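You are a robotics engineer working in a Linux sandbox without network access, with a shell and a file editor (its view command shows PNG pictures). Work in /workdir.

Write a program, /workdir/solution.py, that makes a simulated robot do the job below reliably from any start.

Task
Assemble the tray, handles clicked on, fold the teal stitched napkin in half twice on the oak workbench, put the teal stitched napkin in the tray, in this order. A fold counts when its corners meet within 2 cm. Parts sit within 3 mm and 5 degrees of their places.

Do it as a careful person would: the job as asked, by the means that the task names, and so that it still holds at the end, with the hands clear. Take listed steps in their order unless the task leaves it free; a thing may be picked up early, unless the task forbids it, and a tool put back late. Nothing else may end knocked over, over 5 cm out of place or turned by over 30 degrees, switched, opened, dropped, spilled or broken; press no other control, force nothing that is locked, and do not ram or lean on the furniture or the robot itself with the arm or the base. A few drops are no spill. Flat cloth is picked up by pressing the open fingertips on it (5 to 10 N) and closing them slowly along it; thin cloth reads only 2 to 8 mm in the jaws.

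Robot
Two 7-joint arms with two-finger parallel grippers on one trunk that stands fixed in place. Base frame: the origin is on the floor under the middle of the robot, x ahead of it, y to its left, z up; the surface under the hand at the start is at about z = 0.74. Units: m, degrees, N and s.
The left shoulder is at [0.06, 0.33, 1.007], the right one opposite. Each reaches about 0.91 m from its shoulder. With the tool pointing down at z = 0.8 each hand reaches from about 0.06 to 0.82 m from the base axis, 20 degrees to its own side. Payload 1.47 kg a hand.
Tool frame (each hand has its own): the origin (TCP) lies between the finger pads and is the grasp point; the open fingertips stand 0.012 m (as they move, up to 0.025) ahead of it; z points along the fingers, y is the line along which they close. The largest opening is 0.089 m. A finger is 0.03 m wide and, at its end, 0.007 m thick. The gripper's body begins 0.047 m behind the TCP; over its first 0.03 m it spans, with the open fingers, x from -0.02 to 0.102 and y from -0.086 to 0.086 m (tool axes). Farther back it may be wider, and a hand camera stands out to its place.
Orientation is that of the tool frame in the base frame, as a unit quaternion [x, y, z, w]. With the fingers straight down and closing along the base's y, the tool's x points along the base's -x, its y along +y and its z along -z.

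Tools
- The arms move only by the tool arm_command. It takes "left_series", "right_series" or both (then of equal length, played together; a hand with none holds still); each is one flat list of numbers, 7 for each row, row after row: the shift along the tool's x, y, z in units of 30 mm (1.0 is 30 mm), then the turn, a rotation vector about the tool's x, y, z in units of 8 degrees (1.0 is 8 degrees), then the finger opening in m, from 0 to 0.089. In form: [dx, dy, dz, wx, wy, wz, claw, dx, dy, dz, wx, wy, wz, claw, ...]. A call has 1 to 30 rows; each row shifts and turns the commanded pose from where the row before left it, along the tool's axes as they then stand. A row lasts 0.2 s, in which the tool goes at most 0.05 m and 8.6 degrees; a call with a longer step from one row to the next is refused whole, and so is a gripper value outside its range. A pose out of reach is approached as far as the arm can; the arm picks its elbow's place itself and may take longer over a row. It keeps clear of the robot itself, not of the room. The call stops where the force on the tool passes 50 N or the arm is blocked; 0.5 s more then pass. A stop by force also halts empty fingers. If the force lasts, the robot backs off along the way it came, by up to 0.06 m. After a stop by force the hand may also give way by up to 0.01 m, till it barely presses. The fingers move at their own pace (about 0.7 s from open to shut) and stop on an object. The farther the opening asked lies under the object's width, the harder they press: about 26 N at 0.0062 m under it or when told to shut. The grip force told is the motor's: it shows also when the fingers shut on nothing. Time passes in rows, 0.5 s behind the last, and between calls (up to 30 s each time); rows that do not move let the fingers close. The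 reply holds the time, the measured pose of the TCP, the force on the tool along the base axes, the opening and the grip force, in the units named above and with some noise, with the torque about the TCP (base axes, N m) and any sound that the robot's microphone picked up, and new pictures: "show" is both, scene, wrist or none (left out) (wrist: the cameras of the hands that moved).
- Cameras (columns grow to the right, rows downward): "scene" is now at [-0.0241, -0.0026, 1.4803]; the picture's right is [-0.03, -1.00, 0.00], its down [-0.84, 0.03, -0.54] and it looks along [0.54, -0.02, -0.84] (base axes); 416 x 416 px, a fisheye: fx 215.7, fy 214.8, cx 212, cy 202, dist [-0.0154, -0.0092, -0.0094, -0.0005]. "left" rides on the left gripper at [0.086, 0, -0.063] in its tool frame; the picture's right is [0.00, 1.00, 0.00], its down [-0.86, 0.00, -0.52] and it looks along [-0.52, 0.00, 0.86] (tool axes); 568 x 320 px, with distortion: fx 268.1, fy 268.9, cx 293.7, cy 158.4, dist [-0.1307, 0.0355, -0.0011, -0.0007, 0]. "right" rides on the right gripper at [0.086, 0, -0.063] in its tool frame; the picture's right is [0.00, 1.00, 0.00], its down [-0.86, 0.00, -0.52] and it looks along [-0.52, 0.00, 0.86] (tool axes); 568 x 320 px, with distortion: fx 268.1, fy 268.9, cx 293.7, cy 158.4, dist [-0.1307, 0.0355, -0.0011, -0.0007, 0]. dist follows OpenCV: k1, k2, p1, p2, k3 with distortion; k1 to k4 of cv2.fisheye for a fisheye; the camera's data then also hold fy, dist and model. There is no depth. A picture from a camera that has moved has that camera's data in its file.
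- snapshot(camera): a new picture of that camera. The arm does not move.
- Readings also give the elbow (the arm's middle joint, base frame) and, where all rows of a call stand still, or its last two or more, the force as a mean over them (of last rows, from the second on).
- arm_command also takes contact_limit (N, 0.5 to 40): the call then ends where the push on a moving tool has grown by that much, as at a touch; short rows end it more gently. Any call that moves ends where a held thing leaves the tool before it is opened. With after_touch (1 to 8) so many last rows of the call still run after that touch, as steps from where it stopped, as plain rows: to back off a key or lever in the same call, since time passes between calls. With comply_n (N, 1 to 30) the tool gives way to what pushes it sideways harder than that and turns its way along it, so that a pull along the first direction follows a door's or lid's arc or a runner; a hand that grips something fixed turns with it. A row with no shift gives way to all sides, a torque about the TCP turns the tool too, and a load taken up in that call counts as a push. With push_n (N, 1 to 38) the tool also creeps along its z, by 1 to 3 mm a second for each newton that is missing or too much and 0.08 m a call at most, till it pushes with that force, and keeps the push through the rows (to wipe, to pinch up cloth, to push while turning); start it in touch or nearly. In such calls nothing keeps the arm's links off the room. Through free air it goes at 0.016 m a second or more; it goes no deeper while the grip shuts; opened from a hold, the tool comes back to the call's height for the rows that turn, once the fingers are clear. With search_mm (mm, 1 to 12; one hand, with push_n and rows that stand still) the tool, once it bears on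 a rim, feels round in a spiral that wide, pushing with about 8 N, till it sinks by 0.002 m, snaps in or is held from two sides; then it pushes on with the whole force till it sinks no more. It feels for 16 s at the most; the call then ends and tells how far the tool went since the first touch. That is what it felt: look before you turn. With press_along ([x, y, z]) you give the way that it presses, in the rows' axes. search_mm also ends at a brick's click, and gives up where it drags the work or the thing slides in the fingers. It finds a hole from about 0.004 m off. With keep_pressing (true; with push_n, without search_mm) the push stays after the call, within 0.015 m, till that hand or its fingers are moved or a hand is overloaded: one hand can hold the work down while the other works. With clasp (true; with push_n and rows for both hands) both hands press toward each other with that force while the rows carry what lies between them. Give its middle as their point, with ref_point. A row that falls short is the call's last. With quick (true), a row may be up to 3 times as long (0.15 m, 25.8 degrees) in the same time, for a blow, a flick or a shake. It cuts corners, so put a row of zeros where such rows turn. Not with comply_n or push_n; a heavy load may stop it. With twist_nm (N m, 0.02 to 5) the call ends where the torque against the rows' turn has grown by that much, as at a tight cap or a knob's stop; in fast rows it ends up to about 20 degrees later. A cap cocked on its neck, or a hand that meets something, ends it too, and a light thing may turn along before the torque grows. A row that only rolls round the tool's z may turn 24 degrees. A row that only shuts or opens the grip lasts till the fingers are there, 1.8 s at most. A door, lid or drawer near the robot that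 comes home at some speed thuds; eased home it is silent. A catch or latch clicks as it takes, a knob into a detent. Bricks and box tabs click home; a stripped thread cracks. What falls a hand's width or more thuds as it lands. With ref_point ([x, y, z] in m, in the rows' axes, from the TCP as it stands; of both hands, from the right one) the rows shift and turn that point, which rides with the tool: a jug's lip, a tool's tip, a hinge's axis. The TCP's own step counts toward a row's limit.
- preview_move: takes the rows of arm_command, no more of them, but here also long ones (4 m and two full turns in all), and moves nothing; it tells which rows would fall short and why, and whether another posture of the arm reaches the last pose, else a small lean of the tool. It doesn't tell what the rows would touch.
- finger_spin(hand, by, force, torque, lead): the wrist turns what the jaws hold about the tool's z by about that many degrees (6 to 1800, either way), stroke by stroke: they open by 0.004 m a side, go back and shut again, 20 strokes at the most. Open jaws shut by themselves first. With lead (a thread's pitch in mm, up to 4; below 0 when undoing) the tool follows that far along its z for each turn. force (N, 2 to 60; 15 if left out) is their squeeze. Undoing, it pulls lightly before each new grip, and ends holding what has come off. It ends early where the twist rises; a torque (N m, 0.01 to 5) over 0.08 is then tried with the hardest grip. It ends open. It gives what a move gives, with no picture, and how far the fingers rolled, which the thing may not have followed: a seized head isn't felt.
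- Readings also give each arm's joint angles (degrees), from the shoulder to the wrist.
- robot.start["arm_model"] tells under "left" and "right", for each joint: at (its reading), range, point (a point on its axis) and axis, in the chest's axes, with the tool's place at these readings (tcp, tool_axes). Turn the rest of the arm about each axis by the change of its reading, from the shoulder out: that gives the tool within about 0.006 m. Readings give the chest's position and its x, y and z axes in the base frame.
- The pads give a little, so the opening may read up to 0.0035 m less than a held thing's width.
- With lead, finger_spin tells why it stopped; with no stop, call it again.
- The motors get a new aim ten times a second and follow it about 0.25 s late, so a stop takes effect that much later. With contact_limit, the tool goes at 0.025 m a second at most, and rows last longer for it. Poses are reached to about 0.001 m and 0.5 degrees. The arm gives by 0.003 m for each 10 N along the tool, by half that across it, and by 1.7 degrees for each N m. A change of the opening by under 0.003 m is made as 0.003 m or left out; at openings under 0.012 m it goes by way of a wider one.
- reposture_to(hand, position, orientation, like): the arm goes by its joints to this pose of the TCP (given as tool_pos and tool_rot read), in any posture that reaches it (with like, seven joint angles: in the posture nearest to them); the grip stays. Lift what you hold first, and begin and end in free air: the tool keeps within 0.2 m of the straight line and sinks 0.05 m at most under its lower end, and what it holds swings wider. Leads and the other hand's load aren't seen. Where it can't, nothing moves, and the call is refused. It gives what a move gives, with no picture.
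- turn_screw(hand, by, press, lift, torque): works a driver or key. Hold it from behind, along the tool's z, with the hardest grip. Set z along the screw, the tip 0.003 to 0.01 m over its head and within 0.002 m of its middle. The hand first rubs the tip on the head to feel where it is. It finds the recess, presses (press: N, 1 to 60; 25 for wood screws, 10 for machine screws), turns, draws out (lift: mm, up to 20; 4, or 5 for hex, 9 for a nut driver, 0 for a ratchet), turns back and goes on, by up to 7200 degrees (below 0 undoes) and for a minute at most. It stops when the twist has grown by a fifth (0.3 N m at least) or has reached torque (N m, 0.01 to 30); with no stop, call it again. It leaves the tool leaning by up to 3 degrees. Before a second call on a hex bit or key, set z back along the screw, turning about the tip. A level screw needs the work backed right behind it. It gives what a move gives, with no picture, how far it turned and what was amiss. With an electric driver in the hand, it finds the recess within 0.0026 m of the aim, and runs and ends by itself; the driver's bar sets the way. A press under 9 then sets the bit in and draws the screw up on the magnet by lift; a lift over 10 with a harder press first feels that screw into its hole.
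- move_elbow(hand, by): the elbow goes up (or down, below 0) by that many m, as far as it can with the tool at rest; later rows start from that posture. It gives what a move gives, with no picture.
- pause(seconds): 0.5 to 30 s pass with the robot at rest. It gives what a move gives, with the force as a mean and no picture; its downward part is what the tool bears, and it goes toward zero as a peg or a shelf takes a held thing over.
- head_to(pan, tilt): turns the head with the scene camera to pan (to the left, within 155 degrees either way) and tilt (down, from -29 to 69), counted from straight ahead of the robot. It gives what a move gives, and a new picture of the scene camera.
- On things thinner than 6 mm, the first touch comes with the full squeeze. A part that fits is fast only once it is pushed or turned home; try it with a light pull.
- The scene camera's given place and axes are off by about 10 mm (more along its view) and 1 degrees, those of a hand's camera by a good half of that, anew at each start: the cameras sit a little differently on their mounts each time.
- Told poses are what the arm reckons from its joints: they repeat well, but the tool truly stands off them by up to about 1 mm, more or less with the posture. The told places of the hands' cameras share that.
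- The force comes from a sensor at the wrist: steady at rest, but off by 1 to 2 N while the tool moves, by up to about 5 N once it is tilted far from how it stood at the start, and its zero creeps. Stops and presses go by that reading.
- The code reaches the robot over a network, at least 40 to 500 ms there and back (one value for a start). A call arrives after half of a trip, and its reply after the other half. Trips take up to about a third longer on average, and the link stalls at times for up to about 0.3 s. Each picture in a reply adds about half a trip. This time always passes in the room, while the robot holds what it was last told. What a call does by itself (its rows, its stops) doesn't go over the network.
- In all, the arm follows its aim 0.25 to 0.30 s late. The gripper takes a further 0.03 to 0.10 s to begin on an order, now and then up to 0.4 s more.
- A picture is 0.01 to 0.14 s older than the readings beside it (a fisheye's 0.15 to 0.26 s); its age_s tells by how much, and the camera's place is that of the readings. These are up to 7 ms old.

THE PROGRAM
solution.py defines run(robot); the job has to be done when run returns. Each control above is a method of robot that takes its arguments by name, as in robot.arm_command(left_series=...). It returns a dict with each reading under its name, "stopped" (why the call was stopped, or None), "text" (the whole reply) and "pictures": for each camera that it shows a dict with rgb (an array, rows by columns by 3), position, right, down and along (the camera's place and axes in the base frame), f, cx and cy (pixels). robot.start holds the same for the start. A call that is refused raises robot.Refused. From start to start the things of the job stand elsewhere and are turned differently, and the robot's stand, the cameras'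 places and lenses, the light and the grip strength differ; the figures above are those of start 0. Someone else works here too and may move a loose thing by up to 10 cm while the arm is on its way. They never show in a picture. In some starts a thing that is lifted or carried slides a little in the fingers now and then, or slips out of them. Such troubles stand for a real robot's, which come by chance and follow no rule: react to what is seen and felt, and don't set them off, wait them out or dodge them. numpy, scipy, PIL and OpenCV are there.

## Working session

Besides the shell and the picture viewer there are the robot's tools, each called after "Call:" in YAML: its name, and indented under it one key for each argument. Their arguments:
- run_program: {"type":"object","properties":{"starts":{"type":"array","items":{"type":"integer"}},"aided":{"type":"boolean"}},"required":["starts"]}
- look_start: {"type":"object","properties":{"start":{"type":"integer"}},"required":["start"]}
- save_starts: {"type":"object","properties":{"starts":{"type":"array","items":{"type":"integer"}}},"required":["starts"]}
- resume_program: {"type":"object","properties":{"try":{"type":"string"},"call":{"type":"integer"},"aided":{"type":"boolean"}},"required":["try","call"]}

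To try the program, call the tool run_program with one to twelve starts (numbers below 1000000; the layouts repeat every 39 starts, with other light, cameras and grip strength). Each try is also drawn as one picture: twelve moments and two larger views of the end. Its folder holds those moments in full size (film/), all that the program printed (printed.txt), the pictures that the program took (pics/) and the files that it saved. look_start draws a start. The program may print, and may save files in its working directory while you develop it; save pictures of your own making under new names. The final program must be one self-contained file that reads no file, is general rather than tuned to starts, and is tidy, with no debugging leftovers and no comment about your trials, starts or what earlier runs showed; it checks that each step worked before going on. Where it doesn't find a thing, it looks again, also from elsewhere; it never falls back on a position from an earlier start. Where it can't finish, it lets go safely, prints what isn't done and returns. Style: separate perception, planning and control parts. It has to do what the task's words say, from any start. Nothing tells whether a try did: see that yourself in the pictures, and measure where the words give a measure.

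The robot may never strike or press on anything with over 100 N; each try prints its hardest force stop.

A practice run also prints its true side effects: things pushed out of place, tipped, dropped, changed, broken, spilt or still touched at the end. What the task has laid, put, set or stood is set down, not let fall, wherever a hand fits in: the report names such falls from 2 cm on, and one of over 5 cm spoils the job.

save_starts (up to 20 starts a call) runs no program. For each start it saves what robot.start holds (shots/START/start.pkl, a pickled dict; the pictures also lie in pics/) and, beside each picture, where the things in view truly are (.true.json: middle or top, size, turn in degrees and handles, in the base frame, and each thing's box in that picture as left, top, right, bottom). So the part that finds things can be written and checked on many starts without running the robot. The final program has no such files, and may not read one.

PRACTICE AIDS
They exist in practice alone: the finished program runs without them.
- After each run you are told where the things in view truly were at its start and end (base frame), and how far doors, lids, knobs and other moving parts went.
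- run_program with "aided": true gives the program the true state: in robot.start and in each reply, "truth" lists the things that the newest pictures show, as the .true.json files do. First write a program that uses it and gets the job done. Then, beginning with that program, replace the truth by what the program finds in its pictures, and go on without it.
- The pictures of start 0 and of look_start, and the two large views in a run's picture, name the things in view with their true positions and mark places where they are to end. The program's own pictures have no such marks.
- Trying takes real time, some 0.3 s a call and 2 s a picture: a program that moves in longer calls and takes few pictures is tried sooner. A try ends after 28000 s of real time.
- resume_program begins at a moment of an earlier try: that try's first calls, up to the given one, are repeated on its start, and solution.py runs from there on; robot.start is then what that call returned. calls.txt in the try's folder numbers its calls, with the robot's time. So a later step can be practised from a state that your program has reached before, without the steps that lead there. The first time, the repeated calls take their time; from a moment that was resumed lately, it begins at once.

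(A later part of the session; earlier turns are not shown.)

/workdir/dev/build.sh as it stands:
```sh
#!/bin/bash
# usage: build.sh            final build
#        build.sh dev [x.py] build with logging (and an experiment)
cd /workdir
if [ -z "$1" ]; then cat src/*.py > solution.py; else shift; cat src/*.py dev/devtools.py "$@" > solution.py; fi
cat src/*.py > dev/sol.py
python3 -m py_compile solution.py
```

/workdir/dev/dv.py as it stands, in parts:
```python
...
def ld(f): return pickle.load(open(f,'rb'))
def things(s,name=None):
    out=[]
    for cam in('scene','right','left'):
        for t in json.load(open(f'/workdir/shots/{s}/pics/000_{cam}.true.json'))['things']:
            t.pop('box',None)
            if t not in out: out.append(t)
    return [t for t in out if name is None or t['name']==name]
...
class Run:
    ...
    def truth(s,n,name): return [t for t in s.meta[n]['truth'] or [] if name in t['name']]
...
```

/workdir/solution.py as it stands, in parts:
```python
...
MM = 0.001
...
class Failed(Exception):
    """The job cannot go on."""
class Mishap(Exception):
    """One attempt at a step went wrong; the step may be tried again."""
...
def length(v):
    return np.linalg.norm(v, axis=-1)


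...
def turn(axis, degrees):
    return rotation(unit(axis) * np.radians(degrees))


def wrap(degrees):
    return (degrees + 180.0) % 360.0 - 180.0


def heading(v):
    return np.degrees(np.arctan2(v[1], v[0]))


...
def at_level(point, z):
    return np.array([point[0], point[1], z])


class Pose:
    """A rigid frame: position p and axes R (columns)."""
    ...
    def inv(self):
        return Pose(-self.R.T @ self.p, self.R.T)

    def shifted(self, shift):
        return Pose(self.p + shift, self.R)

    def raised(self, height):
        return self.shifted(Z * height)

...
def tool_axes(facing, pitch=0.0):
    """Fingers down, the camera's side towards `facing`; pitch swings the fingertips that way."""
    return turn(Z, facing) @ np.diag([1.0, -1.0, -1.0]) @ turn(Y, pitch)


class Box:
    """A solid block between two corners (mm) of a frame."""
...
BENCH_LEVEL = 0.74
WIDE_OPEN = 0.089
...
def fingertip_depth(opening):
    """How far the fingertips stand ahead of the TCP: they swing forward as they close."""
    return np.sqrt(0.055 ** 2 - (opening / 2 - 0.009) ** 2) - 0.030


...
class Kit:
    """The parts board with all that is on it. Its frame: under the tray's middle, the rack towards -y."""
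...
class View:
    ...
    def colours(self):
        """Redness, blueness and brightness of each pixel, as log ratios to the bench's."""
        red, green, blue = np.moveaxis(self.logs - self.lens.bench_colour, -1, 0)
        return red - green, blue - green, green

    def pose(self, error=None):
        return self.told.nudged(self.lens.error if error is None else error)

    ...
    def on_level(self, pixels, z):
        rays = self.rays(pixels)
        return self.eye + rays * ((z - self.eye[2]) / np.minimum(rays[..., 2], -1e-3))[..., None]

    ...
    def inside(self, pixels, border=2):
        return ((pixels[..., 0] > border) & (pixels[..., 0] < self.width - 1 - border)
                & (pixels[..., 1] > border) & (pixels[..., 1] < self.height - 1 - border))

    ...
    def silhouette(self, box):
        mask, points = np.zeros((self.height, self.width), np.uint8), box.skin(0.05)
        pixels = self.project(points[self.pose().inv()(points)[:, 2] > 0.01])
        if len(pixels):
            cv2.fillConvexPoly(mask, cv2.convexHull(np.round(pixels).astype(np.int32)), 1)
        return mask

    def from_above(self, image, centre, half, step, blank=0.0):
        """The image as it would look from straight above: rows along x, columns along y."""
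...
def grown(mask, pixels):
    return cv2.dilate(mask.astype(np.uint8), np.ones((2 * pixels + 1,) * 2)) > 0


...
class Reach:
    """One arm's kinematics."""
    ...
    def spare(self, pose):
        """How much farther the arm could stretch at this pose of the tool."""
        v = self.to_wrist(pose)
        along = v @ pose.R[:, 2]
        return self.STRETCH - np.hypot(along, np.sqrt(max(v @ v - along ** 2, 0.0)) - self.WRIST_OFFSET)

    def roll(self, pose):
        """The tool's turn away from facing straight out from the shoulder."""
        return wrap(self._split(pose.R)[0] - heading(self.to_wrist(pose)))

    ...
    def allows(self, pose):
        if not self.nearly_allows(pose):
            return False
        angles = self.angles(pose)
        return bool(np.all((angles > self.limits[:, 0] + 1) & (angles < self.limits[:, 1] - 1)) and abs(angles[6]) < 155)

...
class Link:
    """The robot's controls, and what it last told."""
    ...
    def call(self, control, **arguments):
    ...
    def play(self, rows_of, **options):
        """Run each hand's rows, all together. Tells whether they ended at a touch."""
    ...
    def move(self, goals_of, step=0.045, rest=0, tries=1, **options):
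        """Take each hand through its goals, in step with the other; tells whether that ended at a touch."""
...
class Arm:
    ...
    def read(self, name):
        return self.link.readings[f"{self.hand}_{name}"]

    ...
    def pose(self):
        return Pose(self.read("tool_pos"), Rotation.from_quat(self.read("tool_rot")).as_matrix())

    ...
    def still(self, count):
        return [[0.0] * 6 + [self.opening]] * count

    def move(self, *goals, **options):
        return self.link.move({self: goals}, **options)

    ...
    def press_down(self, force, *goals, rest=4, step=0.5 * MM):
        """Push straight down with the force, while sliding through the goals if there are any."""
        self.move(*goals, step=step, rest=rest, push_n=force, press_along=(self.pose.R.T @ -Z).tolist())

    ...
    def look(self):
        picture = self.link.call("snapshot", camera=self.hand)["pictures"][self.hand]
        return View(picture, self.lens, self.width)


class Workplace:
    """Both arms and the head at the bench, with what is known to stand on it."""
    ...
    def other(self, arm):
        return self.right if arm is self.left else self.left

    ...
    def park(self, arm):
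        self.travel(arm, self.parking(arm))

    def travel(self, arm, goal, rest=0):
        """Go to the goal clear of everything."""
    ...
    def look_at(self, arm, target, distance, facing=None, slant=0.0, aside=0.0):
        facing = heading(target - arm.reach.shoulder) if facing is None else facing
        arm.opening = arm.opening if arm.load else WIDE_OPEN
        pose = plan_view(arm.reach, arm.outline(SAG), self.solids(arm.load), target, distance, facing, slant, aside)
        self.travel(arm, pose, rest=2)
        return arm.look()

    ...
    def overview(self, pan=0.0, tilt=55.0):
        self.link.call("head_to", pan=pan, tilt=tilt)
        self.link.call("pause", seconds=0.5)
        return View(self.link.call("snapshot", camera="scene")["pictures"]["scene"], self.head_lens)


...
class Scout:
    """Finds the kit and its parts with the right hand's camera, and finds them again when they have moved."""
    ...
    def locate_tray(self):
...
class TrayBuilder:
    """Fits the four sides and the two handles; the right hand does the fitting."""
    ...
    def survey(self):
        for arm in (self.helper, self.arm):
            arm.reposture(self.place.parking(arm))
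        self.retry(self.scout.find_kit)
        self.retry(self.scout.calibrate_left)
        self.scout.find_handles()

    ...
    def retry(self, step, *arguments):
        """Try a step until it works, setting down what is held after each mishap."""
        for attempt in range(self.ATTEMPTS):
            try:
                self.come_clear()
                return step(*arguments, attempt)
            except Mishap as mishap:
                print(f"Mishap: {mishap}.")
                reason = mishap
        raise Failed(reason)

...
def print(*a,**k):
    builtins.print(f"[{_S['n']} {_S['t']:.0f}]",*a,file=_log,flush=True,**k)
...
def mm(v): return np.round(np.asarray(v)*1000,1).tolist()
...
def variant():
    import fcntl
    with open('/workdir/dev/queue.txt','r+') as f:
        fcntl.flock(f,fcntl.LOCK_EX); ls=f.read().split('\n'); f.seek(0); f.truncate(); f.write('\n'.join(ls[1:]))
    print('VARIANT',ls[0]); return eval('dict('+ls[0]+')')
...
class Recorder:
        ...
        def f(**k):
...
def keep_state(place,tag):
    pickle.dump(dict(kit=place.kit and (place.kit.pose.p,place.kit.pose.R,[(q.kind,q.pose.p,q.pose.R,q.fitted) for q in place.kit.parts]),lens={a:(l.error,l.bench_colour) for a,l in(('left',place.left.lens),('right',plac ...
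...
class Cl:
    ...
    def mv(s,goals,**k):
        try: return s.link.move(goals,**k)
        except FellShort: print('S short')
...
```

View /workdir/v.png

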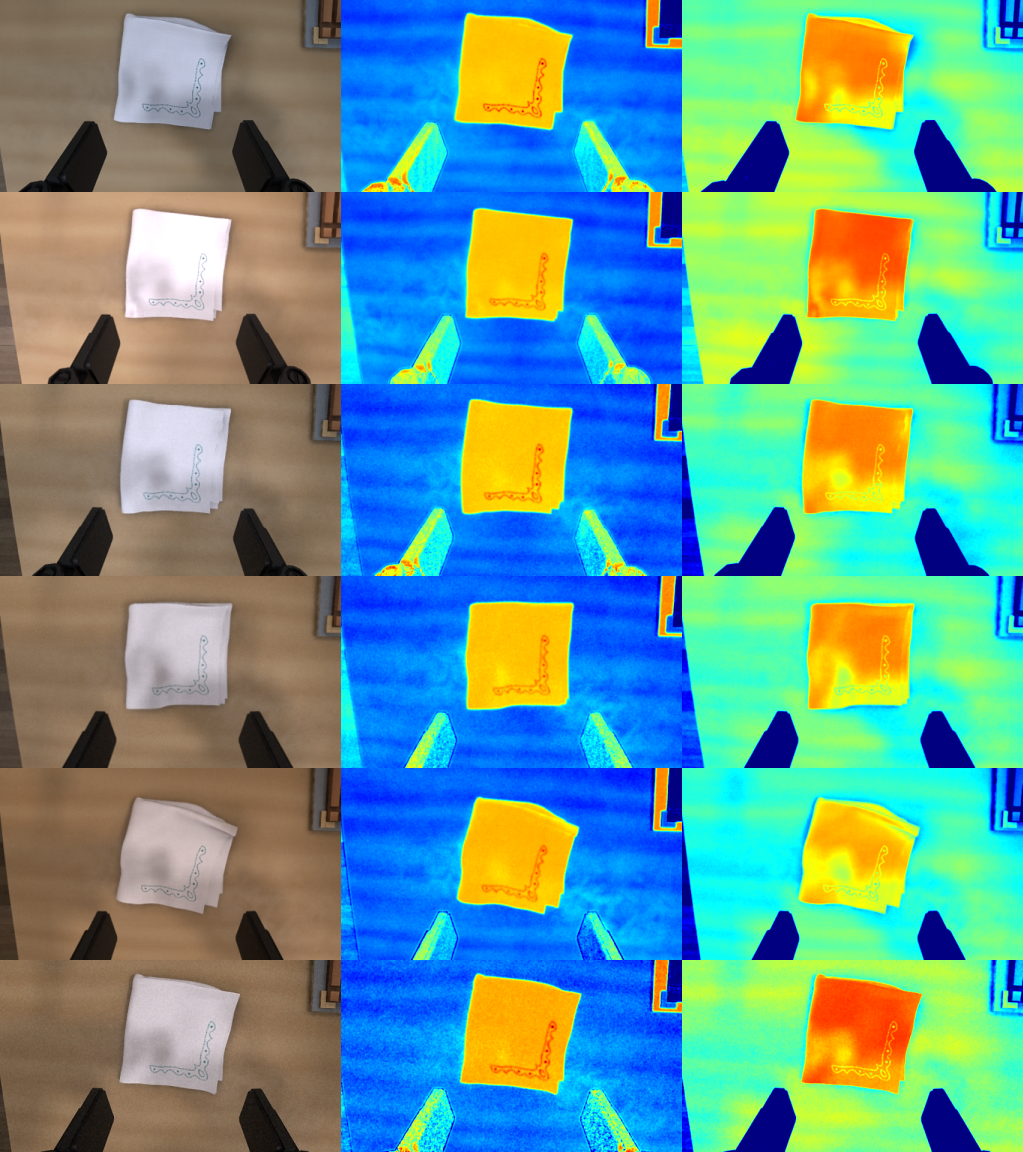

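```bash
cd /workdir && cat > src/35_cloth.py <<'E'


# ======================================================================================
# Perception: the napkin
# ======================================================================================
CLOTH_LEVEL = BENCH_LEVEL + 1.5 * MM


class Outline:
    """The napkin's rim as one view shows it, with the least rectangle round it (its x roughly ahead)."""

    def __init__(self, rim, is_edge):
        self.edge, self.is_whole = rim[is_edge], bool(is_edge.all())
        flat = rim[:, :2].astype(np.float32)
        centre, size, angle = cv2.minAreaRect(flat)
        quarters = round(angle / 90)
        self.frame = Pose([*centre, rim[0, 2]], turn(Z, angle - 90 * quarters))
        self.size = np.roll(size, quarters)
        self.area = cv2.contourArea(flat)

    def span(self, frame, axis, at, band=8 * MM):
        """Where the two edges cross a line along the frame's axis 0 or 1, which runs `at` beside its origin."""
        points = frame.inv()(self.edge)
        along = points[np.abs(points[:, 1 - axis] - at) < band, axis]
        sides = along[along < -0.02], along[along > 0.02]
        if min(len(side) for side in sides) < 4:
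            raise Mishap("an edge of the napkin is not where it was")
        return np.array([np.median(side) for side in sides])

    def covers(self, size, slack):
        """Whether it is a rectangle of about this size."""
        return bool(np.all(np.abs(self.size - size) < slack) and self.area > 0.8 * self.size.prod())


def find_outline(view, kit, level=CLOTH_LEVEL):
    """The outline of the broadest white patch in the view, or None."""
    red, blue, light = view.colours()
    board = view.silhouette(Box(kit.pose, *Kit.BOARD)) > view.silhouette(Box(kit.pose, *Kit.BASE))
    covered = grown(board, 2) | grown(sum(view.silhouette(box) for box in view.fingers), 4)
    white = ((blue - red > 0.27) & (light > -0.3) & ~covered).astype(np.uint8)
    depth = cv2.distanceTransform(white, cv2.DIST_L2, 3)
    if depth.max() < 12:
        return None
    labels = cv2.connectedComponents(white)[1]
    patch = (labels == labels.flat[np.argmax(depth)]).astype(np.uint8)
    rim = cv2.findContours(patch, cv2.RETR_EXTERNAL, cv2.CHAIN_APPROX_NONE)[0][0][:, 0]
    return Outline(view.on_level(rim, level), view.inside(rim) & ~grown(covered, 1)[rim[:, 1], rim[:, 0]])


def bench_front(view, y):
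    """How near to the robot the bench comes, at about this y."""
    red, blue, light = view.colours()
    bare, points = view.from_above((np.hypot(red, blue) < 0.15) & (light > -0.5), np.array([0.35, y, BENCH_LEVEL]), 0.25, 4 * MM)
    rows = np.flatnonzero((bare[:, 40:-40] > 0.5).mean(1) > 0.5)
    if len(rows) < 5:
        raise Mishap("the bench's edge is not in sight")
    return points[rows[0], 0, 0]
E
cat > src/45_cloth_plan.py <<'E'


# ======================================================================================
# Planning: the napkin
#
# A fold is made by pinching the cloth on the fold line and lifting it, so that its halves
# hang side by side, and then trailing it down on to the bench.
# ======================================================================================
class Layout:
    """Where the napkin is to lie at each stage: open and halved beside the board, quartered in front of it."""

    def __init__(self, kit, front):
        y = self.lane(kit)
        self.open = Pose([front + 0.2, y, CLOTH_LEVEL])
        self.first_crease = Pose([front + 0.185, y, CLOTH_LEVEL])
        self.second_crease = Pose([front + 0.125, 0.07, CLOTH_LEVEL + MM], turn(Z, 90))

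    @staticmethod
    def lane(kit):
        return Box(kit.pose, *Kit.BOARD).high[1] + 0.138


def tool_on(point, facing, opening):
    """The upright tool with its fingertips at the point."""
    return Pose(point + Z * fingertip_depth(opening), tool_axes(facing))


def plan_drape(fold_line, crease, drop, lean=10.0, trail=0.03):
    """Frames that the fold line goes through: up and over, down to the crease's place, and away when let go.

    The cloth hangs `drop` below the fingers, and it is laid along the crease frame's x.
    """
    def at(x, height, leaning=0.0):
        return crease @ Pose([x, 0.0, height], turn(Y, leaning))

    back, high = -drop - trail - 0.02, drop + 0.02
    start, swing = at(back, high), wrap(crease.yaw - fold_line.yaw)
    over = [Pose(at_level(fold_line.p + t * (start.p - fold_line.p), start.p[2]), turn(Z, fold_line.yaw + t * swing))
            for t in np.linspace(0.0, 1.0, 5)]
    down = [at(back + 0.005, drop + 0.004), at(back + 0.035, drop - 0.012), at(back + 0.035 + 0.6 * drop, 0.45 * drop, lean / 2),
            at(0.01 - trail, 0.025, lean), at(-0.008, 0.016, lean), at(0.0, 0.008, lean)]
    return over, down, [at(0.04, 0.008, lean), at(0.045, 0.06)]


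def plan_carry(reach, square, tray, opening):
    """The tool's poses for taking the folded napkin up and for setting it down in the tray, and the reach to spare.

    The pinch runs along the diagonal, nearer to the loose corners, so that it holds all layers together.
    """
    def effort(tool):
        return abs(reach.roll(tool)) / 90 + 50 * max(0.03 - reach.spare(tool), 0.0)

    pinch = square.frame([-0.018, -0.018, 0.0])
    take = min((tool_on(pinch, square.frame.yaw + facing, opening) for facing in (45, -135)), key=effort)
    give = min((tray @ Pose(R=turn(Z, 90 * k)) @ square.frame.inv() @ take for k in range(4)), key=effort)
    return take, give, min(reach.spare(take), reach.spare(give))
E
cat > src/70_napkin.py <<'E'


# ======================================================================================
# The job: the napkin
# ======================================================================================
class NapkinFolder:
    """Draws the napkin near, folds it with both hands, again with the left one, and lays it in the tray."""

    ATTEMPTS = 16
    FINE, DOUBLE, BROAD = 0.025, 0.04, 0.075  # finger openings for pinching one, two and four layers
    BIAS = {"left": -0.5 * MM, "right": -2 * MM}
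    INSET = 0.033

    def __init__(self, place, scout):
        self.place, self.scout, self.link = place, scout, place.link
        self.left, self.right = place.left, place.right
        self.layout = self.side = self.last_seen = None

    @property
    def kit(self):
        return self.place.kit

    # ---- the steps --------------------------------------------------------------------
    def fold(self):
        self.retry(self.next_fold)

    def put_in_tray(self):
        self.retry(self.carry)

    def retry(self, step):
        """Repeat a step until it tells that all is done, letting go after each mishap."""
        reason = "the napkin would not lie as it should"
        for attempt in range(self.ATTEMPTS):
            try:
                if step(attempt):
                    return
            except Mishap as mishap:
                print(f"Mishap: {mishap}.")
                reason = mishap
                self.let_go()
        raise Failed(reason)

    def next_fold(self, attempt):
        """Look at the napkin and do what is due; tells whether it is folded twice."""
        self.place.park(self.right)
        if not self.layout:
            y = Layout.lane(self.kit)
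            view = self.place.look_at(self.left, np.array([0.32, y, BENCH_LEVEL]), 0.32, 0)
            self.layout = Layout(self.kit, bench_front(view, y))
        outline = self.find()
        self.side = self.side or np.sqrt(outline.area)
        if outline.covers([self.side, self.side], 0.02):
            off = self.layout.open.inv() @ outline.frame
            if length(off.p) > 0.012 or abs(off.yaw) > 5:
                self.draw(outline, self.layout.open)
            else:
                self.fold_first(outline)
        elif outline.covers([self.side / 2, self.side], 0.025):
            self.fold_second(outline, attempt)
        elif outline.covers([self.side / 2, self.side / 2], 0.035):
            return True
        else:
            raise Failed("the napkin lies crumpled")
        return False

    # ---- looking ----------------------------------------------------------------------
    def find(self):
        """The napkin's whole outline, seen from straight above."""
        y = Layout.lane(self.kit)
        places = [[self.kit.pose.p[0], y + 0.05], [0.45, y], [0.42, 0.0], [0.72, y + 0.1], [0.45, y + 0.2], [0.4, -0.15]]
        for target in ([] if self.last_seen is None else [self.last_seen]) + places:
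            distance = 0.3 if target is self.last_seen else 0.4
            for _ in range(3):
                outline = find_outline(self.place.look_at(self.left, at_level(target, CLOTH_LEVEL), distance, 0), self.kit)
                if outline is None:
                    break
                is_centred = length(outline.frame.p[:2] - target[:2]) < 0.04
                target = outline.frame.p
                if outline.is_whole and is_centred:
                    self.last_seen = target
                    return outline
                distance = 0.3 if outline.is_whole else 0.4
        raise Mishap("the napkin is not in sight")

    def outline_under(self, arm):
        outline = find_outline(arm.look(), self.kit)
        if outline is None:
            raise Mishap("the napkin is not where it was")
        return outline

    # ---- working the cloth --------------------------------------------------------------
    def draw(self, outline, goal):
        """Press the open fingers on the napkin's near edge and slide it to the goal."""
        arm, hold = self.left, tool_on(X * (0.022 - outline.size[0] / 2), 0, WIDE_OPEN)
        self.hover(arm, outline.frame @ hold, WIDE_OPEN)
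        arm.move((outline.frame @ hold).raised(3 * MM))
        arm.press_down(4)
        end = goal @ hold
        arm.move(Pose(at_level(end.p, arm.pose.p[2]), end.R), step=0.012, push_n=4)
        self.rise([arm], 0.05)
        self.last_seen = goal.p

    def fold_first(self, outline):
        frame, reach = outline.frame, outline.size[1] / 2 - 0.018
        tools = {}
        for arm, y in ((self.left, reach), (self.right, -reach)):
            self.hover(arm, tool_on(frame([0.0, y, 0.0]), frame.yaw + 90, self.FINE), self.FINE)
            middle = self.outline_under(arm).span(frame, 0, y).mean()
            if abs(middle) > 6 * MM:
                raise Mishap("the napkin is not where it was")
            tools[arm] = tool_on(frame([middle + self.BIAS[arm.hand], y, 0.0]), frame.yaw + 90, self.FINE)
        self.pinch(tools, 8)
        if min(arm.width for arm in tools) < 0.8 * MM:
            raise Mishap("a hand got no hold of the napkin")
        self.drape(tools, frame, self.layout.first_crease, self.FINE)

    def fold_second(self, outline, attempt):
        arm, frame, opening = self.left, outline.frame, self.DOUBLE
        near = [outline.span(frame, 0, y)[0] for y in (-0.1, 0.1)]
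        strip = frame @ Pose([np.mean(near) + self.INSET, 0.0, MM], turn(Z, heading([near[1] - near[0], 0.2])))
        self.hover(arm, tool_on(strip.p, strip.yaw - 90, opening), opening)
        middle = self.outline_under(arm).span(strip, 0, 0.0).mean()
        if abs(middle) > 8 * MM:
            raise Mishap("the napkin is not where it was")
        strip = strip @ Pose(X * middle)
        tools = {arm: tool_on(strip.p, strip.yaw - 90, opening)}
        self.pinch(tools, 8)
        if arm.width > 5 * MM:
            self.work_fingers(tools, [0.014] * 3 + [0.0] * 4, 3)
        if not 2 * MM < arm.width < 5 * MM:
            self.unpinch(tools, opening)
        else:
            self.drape(tools, strip, self.layout.second_crease, opening)

    def carry(self, attempt):
        self.place.park(self.left)
        self.scout.locate_tray()
        self.place.park(self.right)
        square, tray = self.find(), self.kit.pose.raised(Kit.FLOOR + 1.5 * MM)
        plans = {arm: plan_carry(arm.reach, square, tray, self.BROAD) for arm in (self.left, self.right)}
        arm = max(plans, key=lambda arm: plans[arm][2])
        take, give, _ = plans[arm]
        self.place.park(self.place.other(arm))
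        self.hover(arm, take.raised(2.5 * MM), self.BROAD)
        self.pinch({arm: take.raised(2.5 * MM)}, 6, 4 * MM)
        give = give.raised(arm.pose.p[2] - take.p[2])
        arm.move(arm.pose.raised(0.16), give.raised(0.146), step=0.02, rest=3)
        arm.move(give.raised(0.02), give.raised(5 * MM), step=0.012)
        self.work_fingers([arm], [0.0] * 4, 6)
        self.unpinch([arm], self.BROAD)
        self.rise([arm], 0.06)
        self.place.park(arm)
        return True

    def hover(self, arm, tool, opening):
        arm.opening = opening
        self.place.travel(arm, tool.raised(0.04), rest=2)

    def rise(self, arms, height):
        self.link.move({arm: [arm.pose.raised(height)] for arm in arms})

    def work_fingers(self, arms, openings, push):
        """Take the fingers through these openings while their tips press on the cloth."""
        self.link.play({arm: [[0.0] * 6 + [float(opening)] for opening in openings] for arm in arms}, push_n=push)
        for arm in arms:
            arm.opening = float(openings[-1])

    def pinch(self, tools, push, pace=3 * MM):
        opening = next(iter(tools)).opening
        self.link.move({arm: [tool.raised(0.02), tool.raised(4 * MM)] for arm, tool in tools.items()})
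        self.work_fingers(tools, [opening] * 5, push)
        self.work_fingers(tools, [*np.arange(opening - pace, 0.011, -pace), 0.0, 0.0, 0.0], push)

    def unpinch(self, arms, opening):
        """Undo a pinch: the opening fingertips smooth the cloth out again."""
        self.work_fingers(arms, np.arange(0.012, opening + 5 * MM, 4 * MM), 6)
        self.rise(arms, 0.03)

    def drape(self, arms, fold_line, crease, opening):
        """Lift the pinched fold line, trail the cloth down with its crease at the given place, and let go."""
        holds = {arm: fold_line.inv() @ arm.pose for arm in arms}
        if len(holds) == 2:
            holds = {arm: hold.shifted(Y * np.sign(hold.p[1]) * 1.5 * MM) for arm, hold in holds.items()}

        def follow(frames, **options):
            self.link.move({arm: [frame @ hold for frame in frames] for arm, hold in holds.items()}, **options)

        over, down, away = plan_drape(fold_line, crease, self.side / 2 + 4 * MM - 0.4 * opening)
        self.last_seen = crease(-X * self.side / 4)
        follow(over, step=0.02, rest=3)
        follow(down, step=0.015, rest=1)
        for arm in arms:
            arm.opening = 0.025
        self.link.play({arm: arm.still(3) for arm in arms})
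        follow(away, step=0.01)

    def let_go(self):
        """Smooth out what the fingers hold on the bench, and lift the hands off it."""
        low = [arm for arm in (self.left, self.right) if arm.pose.p[2] < BENCH_LEVEL + 0.05]
        pinching = [arm for arm in low if arm.opening == 0.0]
        if pinching:
            self.unpinch(pinching, self.FINE)
        if low:
            self.rise(low, 0.04)
E
cat > dev/x_r.py <<'E'
def imm(v): return np.round(np.asarray(v)*1000).astype(int).tolist()
def spread(C): return round(1000*max(np.linalg.norm(a-b) for a in C for b in C))
_N={'I':None,'ims':[]}
def corners(link):
    if not truth('teal'): link.call('snapshot',camera='scene')
    ts=[t for t in link.readings.get('truth',[]) if 'teal' in t['name']]
    if not ts: link.call('snapshot',camera='scene'); ts=truth('teal')
    if not ts: return np.zeros((4,3))
    t=_N['t']=ts[0]; C=np.array(t['own_corners']); _N['top']=round((t['top_z']-0.74)*1000)
    if _N['I'] is None:
        o=np.argsort(-C[:,0]); fl,fr=sorted(o[:2],key=lambda i:-C[i,1]); nl,nr=sorted(o[2:],key=lambda i:-C[i,1]); _N['I']=[fl,nl,fr,nr]
    return C[_N['I']]
def _watch():
    F=NapkinFolder; pinch,drape,unp,carry,mv=F.pinch,F.drape,F.unpinch,F.carry,Link.move
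    def pinch2(s,tools,*a,**k):
        C=_N['C']=corners(s.link); pinch(s,tools,*a,**k); D=corners(s.link)-C; A=next(iter(tools)); R=tools[A].R
        if len(tools)==2: print('S pinch1 w',[mm(a.width) for a in tools],'aim',[mm((tools[a].p-(C[i]+C[i+1])/2)[0]) for a,i in zip(tools,(0,2))],'in',imm(D[:,0]))
        else: print('S pinch w',mm(A.width),'aim',mm(R.T@(tools[A].p-C.mean(0)))[:2],'in',imm(D@R[:,1]),'lat',imm(D@R[:,0]))
    def drape2(s,arms,line,crease,op):
        A=next(iter(arms))
        if len(arms)==1:
            D=corners(s.link)-_N['C']; print('S held w',mm(A.width),'in',imm(D@A.pose.R[:,1]),'lat',imm(D@A.pose.R[:,0])); _N['ims'].append(cv2.resize(A.look().data['rgb'][40:,30:540,::-1],(346,190),interpolation=cv2.INTER_AREA))
        def mv2(l,g,**k):
            r=mv(l,g,**k)
            if k.get('rest')==3: _N['hang']=imm(corners(l)[:,2]-A.pose.p[2]+0.0245)
            return r
        Link.move=mv2
        try: drape(s,arms,line,crease,op)
        finally: Link.move=mv
        C=corners(s.link); l=crease.inv()(C)
        if len(arms)==2: print('RESULT1',[imm(C[i]-C[j])[:2] for i,j in((0,1),(2,3))],_N['top'],'hang',_N['hang'])
        else: print('RESULT2',spread(C),imm((l-l.mean(0))[:,:2]),_N['top'],'hang',_N['hang'])
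    def carry2(s,a):
        r=carry(s,a); C=corners(s.link); print('RESULT3',spread(C),_N['top'],'at',imm(s.kit.pose.inv()(_N['t']['centre'])[:2])); return r
    F.pinch,F.drape,F.carry=pinch2,drape2,carry2
    fo=find_outline
    def fo2(view,kit,*a):
        o=fo(view,kit,*a)
        if o and o.is_whole:
            print('O',imm(o.frame.p[:2]),round(o.frame.yaw,1),imm(o.size),round(o.area/o.size.prod(),2))
            if o.size.min()<0.2:
                im=cv2.resize(view.from_above(view.rgb[...,1],o.frame.p,0.135 if o.size.max()>0.2 else 0.095,MM)[0][::-1,::-1],(190,190),interpolation=cv2.INTER_AREA); _N['ims'].append(cv2.cvtColor(np.clip(im*230/np.percentile(im,95),0,255).astype(np.uint8),cv2.COLOR_GRAY2BGR))
        return o
    globals()['find_outline']=fo2
def experiment(robot):
    _watch(); v=variant()
    for k,x in v.items(): setattr(NapkinFolder,k,x)
    place=Workplace(robot); sc=Scout(place); tb=TrayBuilder(place,sc); sc.find_handles=lambda:None; tb.survey(); keep_state(place,'survey'); place.overview(10,55)
    nf=NapkinFolder(place,sc)
    try:
        nf.fold(); nf.put_in_tray(); find_outline(place.look_at(place.right,place.kit.pose(Z*0.016),0.25),place.kit,0.756)
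    finally:
        if _N['ims']: cv2.imwrite('seq1.png',np.hstack(_N['ims'][:1]+_N['ims'][1:][-5:]))
        place.link.call('head_to',pan=150,tilt=-20)
E
python3 - <<'E'
L=[f"DOUBLE={[0.04,0.038,0.042][i%3]},INSET={[0.033,0.028][i//6]}" for i in range(12)]
open('/workdir/dev/queue.txt','w').write('\n'.join(L))
E
dev/build.sh dev dev/x_r.py && python3 -m py_compile solution.py && cat > dev/t_n1.py <<'E'
exec(open('/workdir/dev/dv.py').read())
for s in (0,10,2):
    r=Run(f'045_start{s}',None); V0=r.view(0,'left'); T=np.array(things(s,'tray')[0]['top']); K=Kit(Pose(at_level(T,0.74)))
    for n in [n for n,c in r.pics if c=='left'][::2]:
        V=r.view(n); t=time.time(); o=find_outline(V,K); print(s,n,o and (o.frame.p,o.frame.yaw,o.size*1000,o.is_whole),time.time()-t)
    print('front',bench_front(V,Layout.lane(K))-T[0])
st=ld('/workdir/shots/0/start.pkl'); RL,RR=Reach(st,'left'),Reach(st,'right')
for T in [(0.588,-0.175),(0.588,-0.025),(0.638,0.025),(0.688,-0.175),(0.688,-0.025),(0.688,0.025)]:
    K=Kit(Pose([*T,0.74])); Y_=Layout(K,T[0]-0.385); out=[]
    for R,y in((RL,0.104),(RR,-0.104)):
        hold=tool_on(np.array([0,y,0]),90,0); fr=sum(plan_drape(Y_.open,Y_.first_crease,0.116),[]); out.append((round(min(R.spare(f@hold) for f in fr)*1000),all(R.allows(f@hold) for f in fr)))
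    hold=tool_on(np.zeros(3),-90,0); fr=sum(plan_drape(Y_.first_crease@Pose([-0.09,0,0],turn(Z,90)),Y_.second_crease,0.11),[]); out.append([RL.allows(f@hold) for f in fr].count(False))
    class Sq: frame=Pose(Y_.second_crease([-0.06,-0.028,0]))
    for R in(RL,RR):
        a,b,sp=plan_carry(R,Sq,K.pose.raised(0.0155),0.075); out.append((round(sp*1000),round(R.roll(a)),round(R.roll(b)),R.allows(a),R.allows(b),R.allows(a.raised(0.16)),R.allows(b.raised(0.146))))
    print(T,out)
E
python3 dev/t_n1.py
```

```text
0 43 (array([0.45, 0.27, 0.74]), np.float64(-6.450904846191407), array([136.88, 136.18]), True) 0.00628352165222168
0 55 (array([0.47, 0.27, 0.74]), np.float64(5.25005865097046), array([151.16, 133.4 ]), True) 0.004424095153808594
front -0.3799999999999999
10 27 (array([0.5 , 0.16, 0.74]), np.float64(-4.865905761718749), array([137.4 , 125.79]), True) 0.004515171051025391
10 41 (array([0.41, 0.18, 0.74]), np.float64(7.844133853912354), array([240.44, 126.83]), True) 0.004103899002075195
front -0.3779999999999999
2 27 (array([0.5 , 0.18, 0.74]), np.float64(-4.649139404296874), array([143.03, 131.75]), True) 0.004422187805175781
2 41 (array([0.41, 0.22, 0.74]), np.float64(-11.169677734375), array([203.97, 132.65]), True) 0.0042684078216552734
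front -0.3819999999999999
(0.588, -0.175) [(282, True), (209, True), 0, (19, -84, 179, False, False, False, False), (196, -4, 30, True, True, True, True)]
(0.588, -0.025) [(307, True), (108, True), 0, (63, -84, -11, False, True, False, True), (139, -4, 16, True, True, True, True)]
(0.638, 0.025) [(254, True), (38, True), 0, (46, -89, -17, False, True, False, True), (71, 1, 14, True, True, True, True)]
(0.688, -0.175) [(187, True), (125, True), 0, (-56, 87, -6, True, False, True, False), (99, 5, 32, True, True, True, True)]
(0.688, -0.025) [(207, True), (37, True), 0, (27, 87, -16, True, True, True, True), (50, 5, 20, True, True, True, True)]
(0.688, 0.025) [(205, True), (3, False), 0, (50, 87, -20, True, True, True, True), (27, 5, 16, True, True, True, True)]
```

```bash
cd /workdir && python3 - <<'E'
import re
p='src/70_napkin.py'; s=open(p).read()
a=s.index("    def carry(self"); b=s.index("    def hover(")
s=s[:a]+'''    def carry(self, attempt):
        arm = self.right
        square = self.find()
        self.place.park(self.left)
        self.scout.locate_tray()
        take, give = plan_carry(arm.reach, square, self.kit.pose.raised(Kit.FLOOR + 1.5 * MM), self.BROAD)
        self.hover(arm, take, self.BROAD)
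        self.pinch({arm: take}, 6, 4 * MM)
        give = give.raised(arm.pose.p[2] - take.p[2])
        arm.move(arm.pose.raised(0.16), give.raised(0.146), step=0.02, rest=3)
        arm.move(give.raised(0.02), give.raised(5 * MM), step=0.012)
        self.work_fingers([arm], [0.0] * 4, 6)
        self.unpinch([arm], self.BROAD)
        self.rise([arm], 0.06)
        self.place.park(arm)
        return True

'''+s[b:]
open(p,'w').write(s)
p='src/45_cloth_plan.py'; s=open(p).read()
a=s.index("def plan_carry")
s=s[:a]+'''def plan_carry(reach, square, floor, opening):
    """The tool's poses for taking the folded napkin up and for setting it down in the middle of the tray's floor.

    The pinch runs along the diagonal, nearer to the loose corners, so that it holds all layers together.
    """
    take = tool_on(square.frame([-0.018, -0.018, 2.5 * MM]), square.frame.yaw + 45, opening)
    gives = [floor @ Pose(R=turn(Z, 90 * k)) @ square.frame.inv() @ take for k in range(4)]
    return take, min(gives, key=lambda give: abs(reach.roll(give)))
'''
open(p,'w').write(s)
E
dev/build.sh dev dev/x_r.py && python3 -m py_compile solution.py && cat > dev/sq.sh <<'E'
#!/bin/bash
# sq.sh run name : print results and stack the sequence pictures
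for d in runs/$1_start*; do echo "== ${d##*_} $(grep -h VARIANT $d/log.txt | sed 's/.*VARIANT//')"; grep -hE "\] (S |R |RESULT|CRASH|Mishap|Stopped${3})|^[A-Za-z.]*(Error|Failed|Mishap)" $d/log.txt | sed 's/^\[[0-9 ]*\] //; s/, /,/g; s/^S *//; s/dict//g; s/RESULT/R/' | cut -c1-200; done
python3 - <<P
import cv2,glob,numpy as np
ims=[]
for f in sorted(glob.glob('runs/$1_start*/${2:-seq1}.png')):
    im=cv2.imread(f); cv2.putText(im,f.split('start')[1].split('/')[0],(2,im.shape[0]-5),0,0.6,(0,255,255),2); ims.append(im)
if ims:
    W=max(i.shape[1] for i in ims); cv2.imwrite('v.png',np.vstack([np.pad(i,((0,0),(0,W-i.shape[1]),(0,0))) for i in ims]))
P
E
```

```text
(no output)
```

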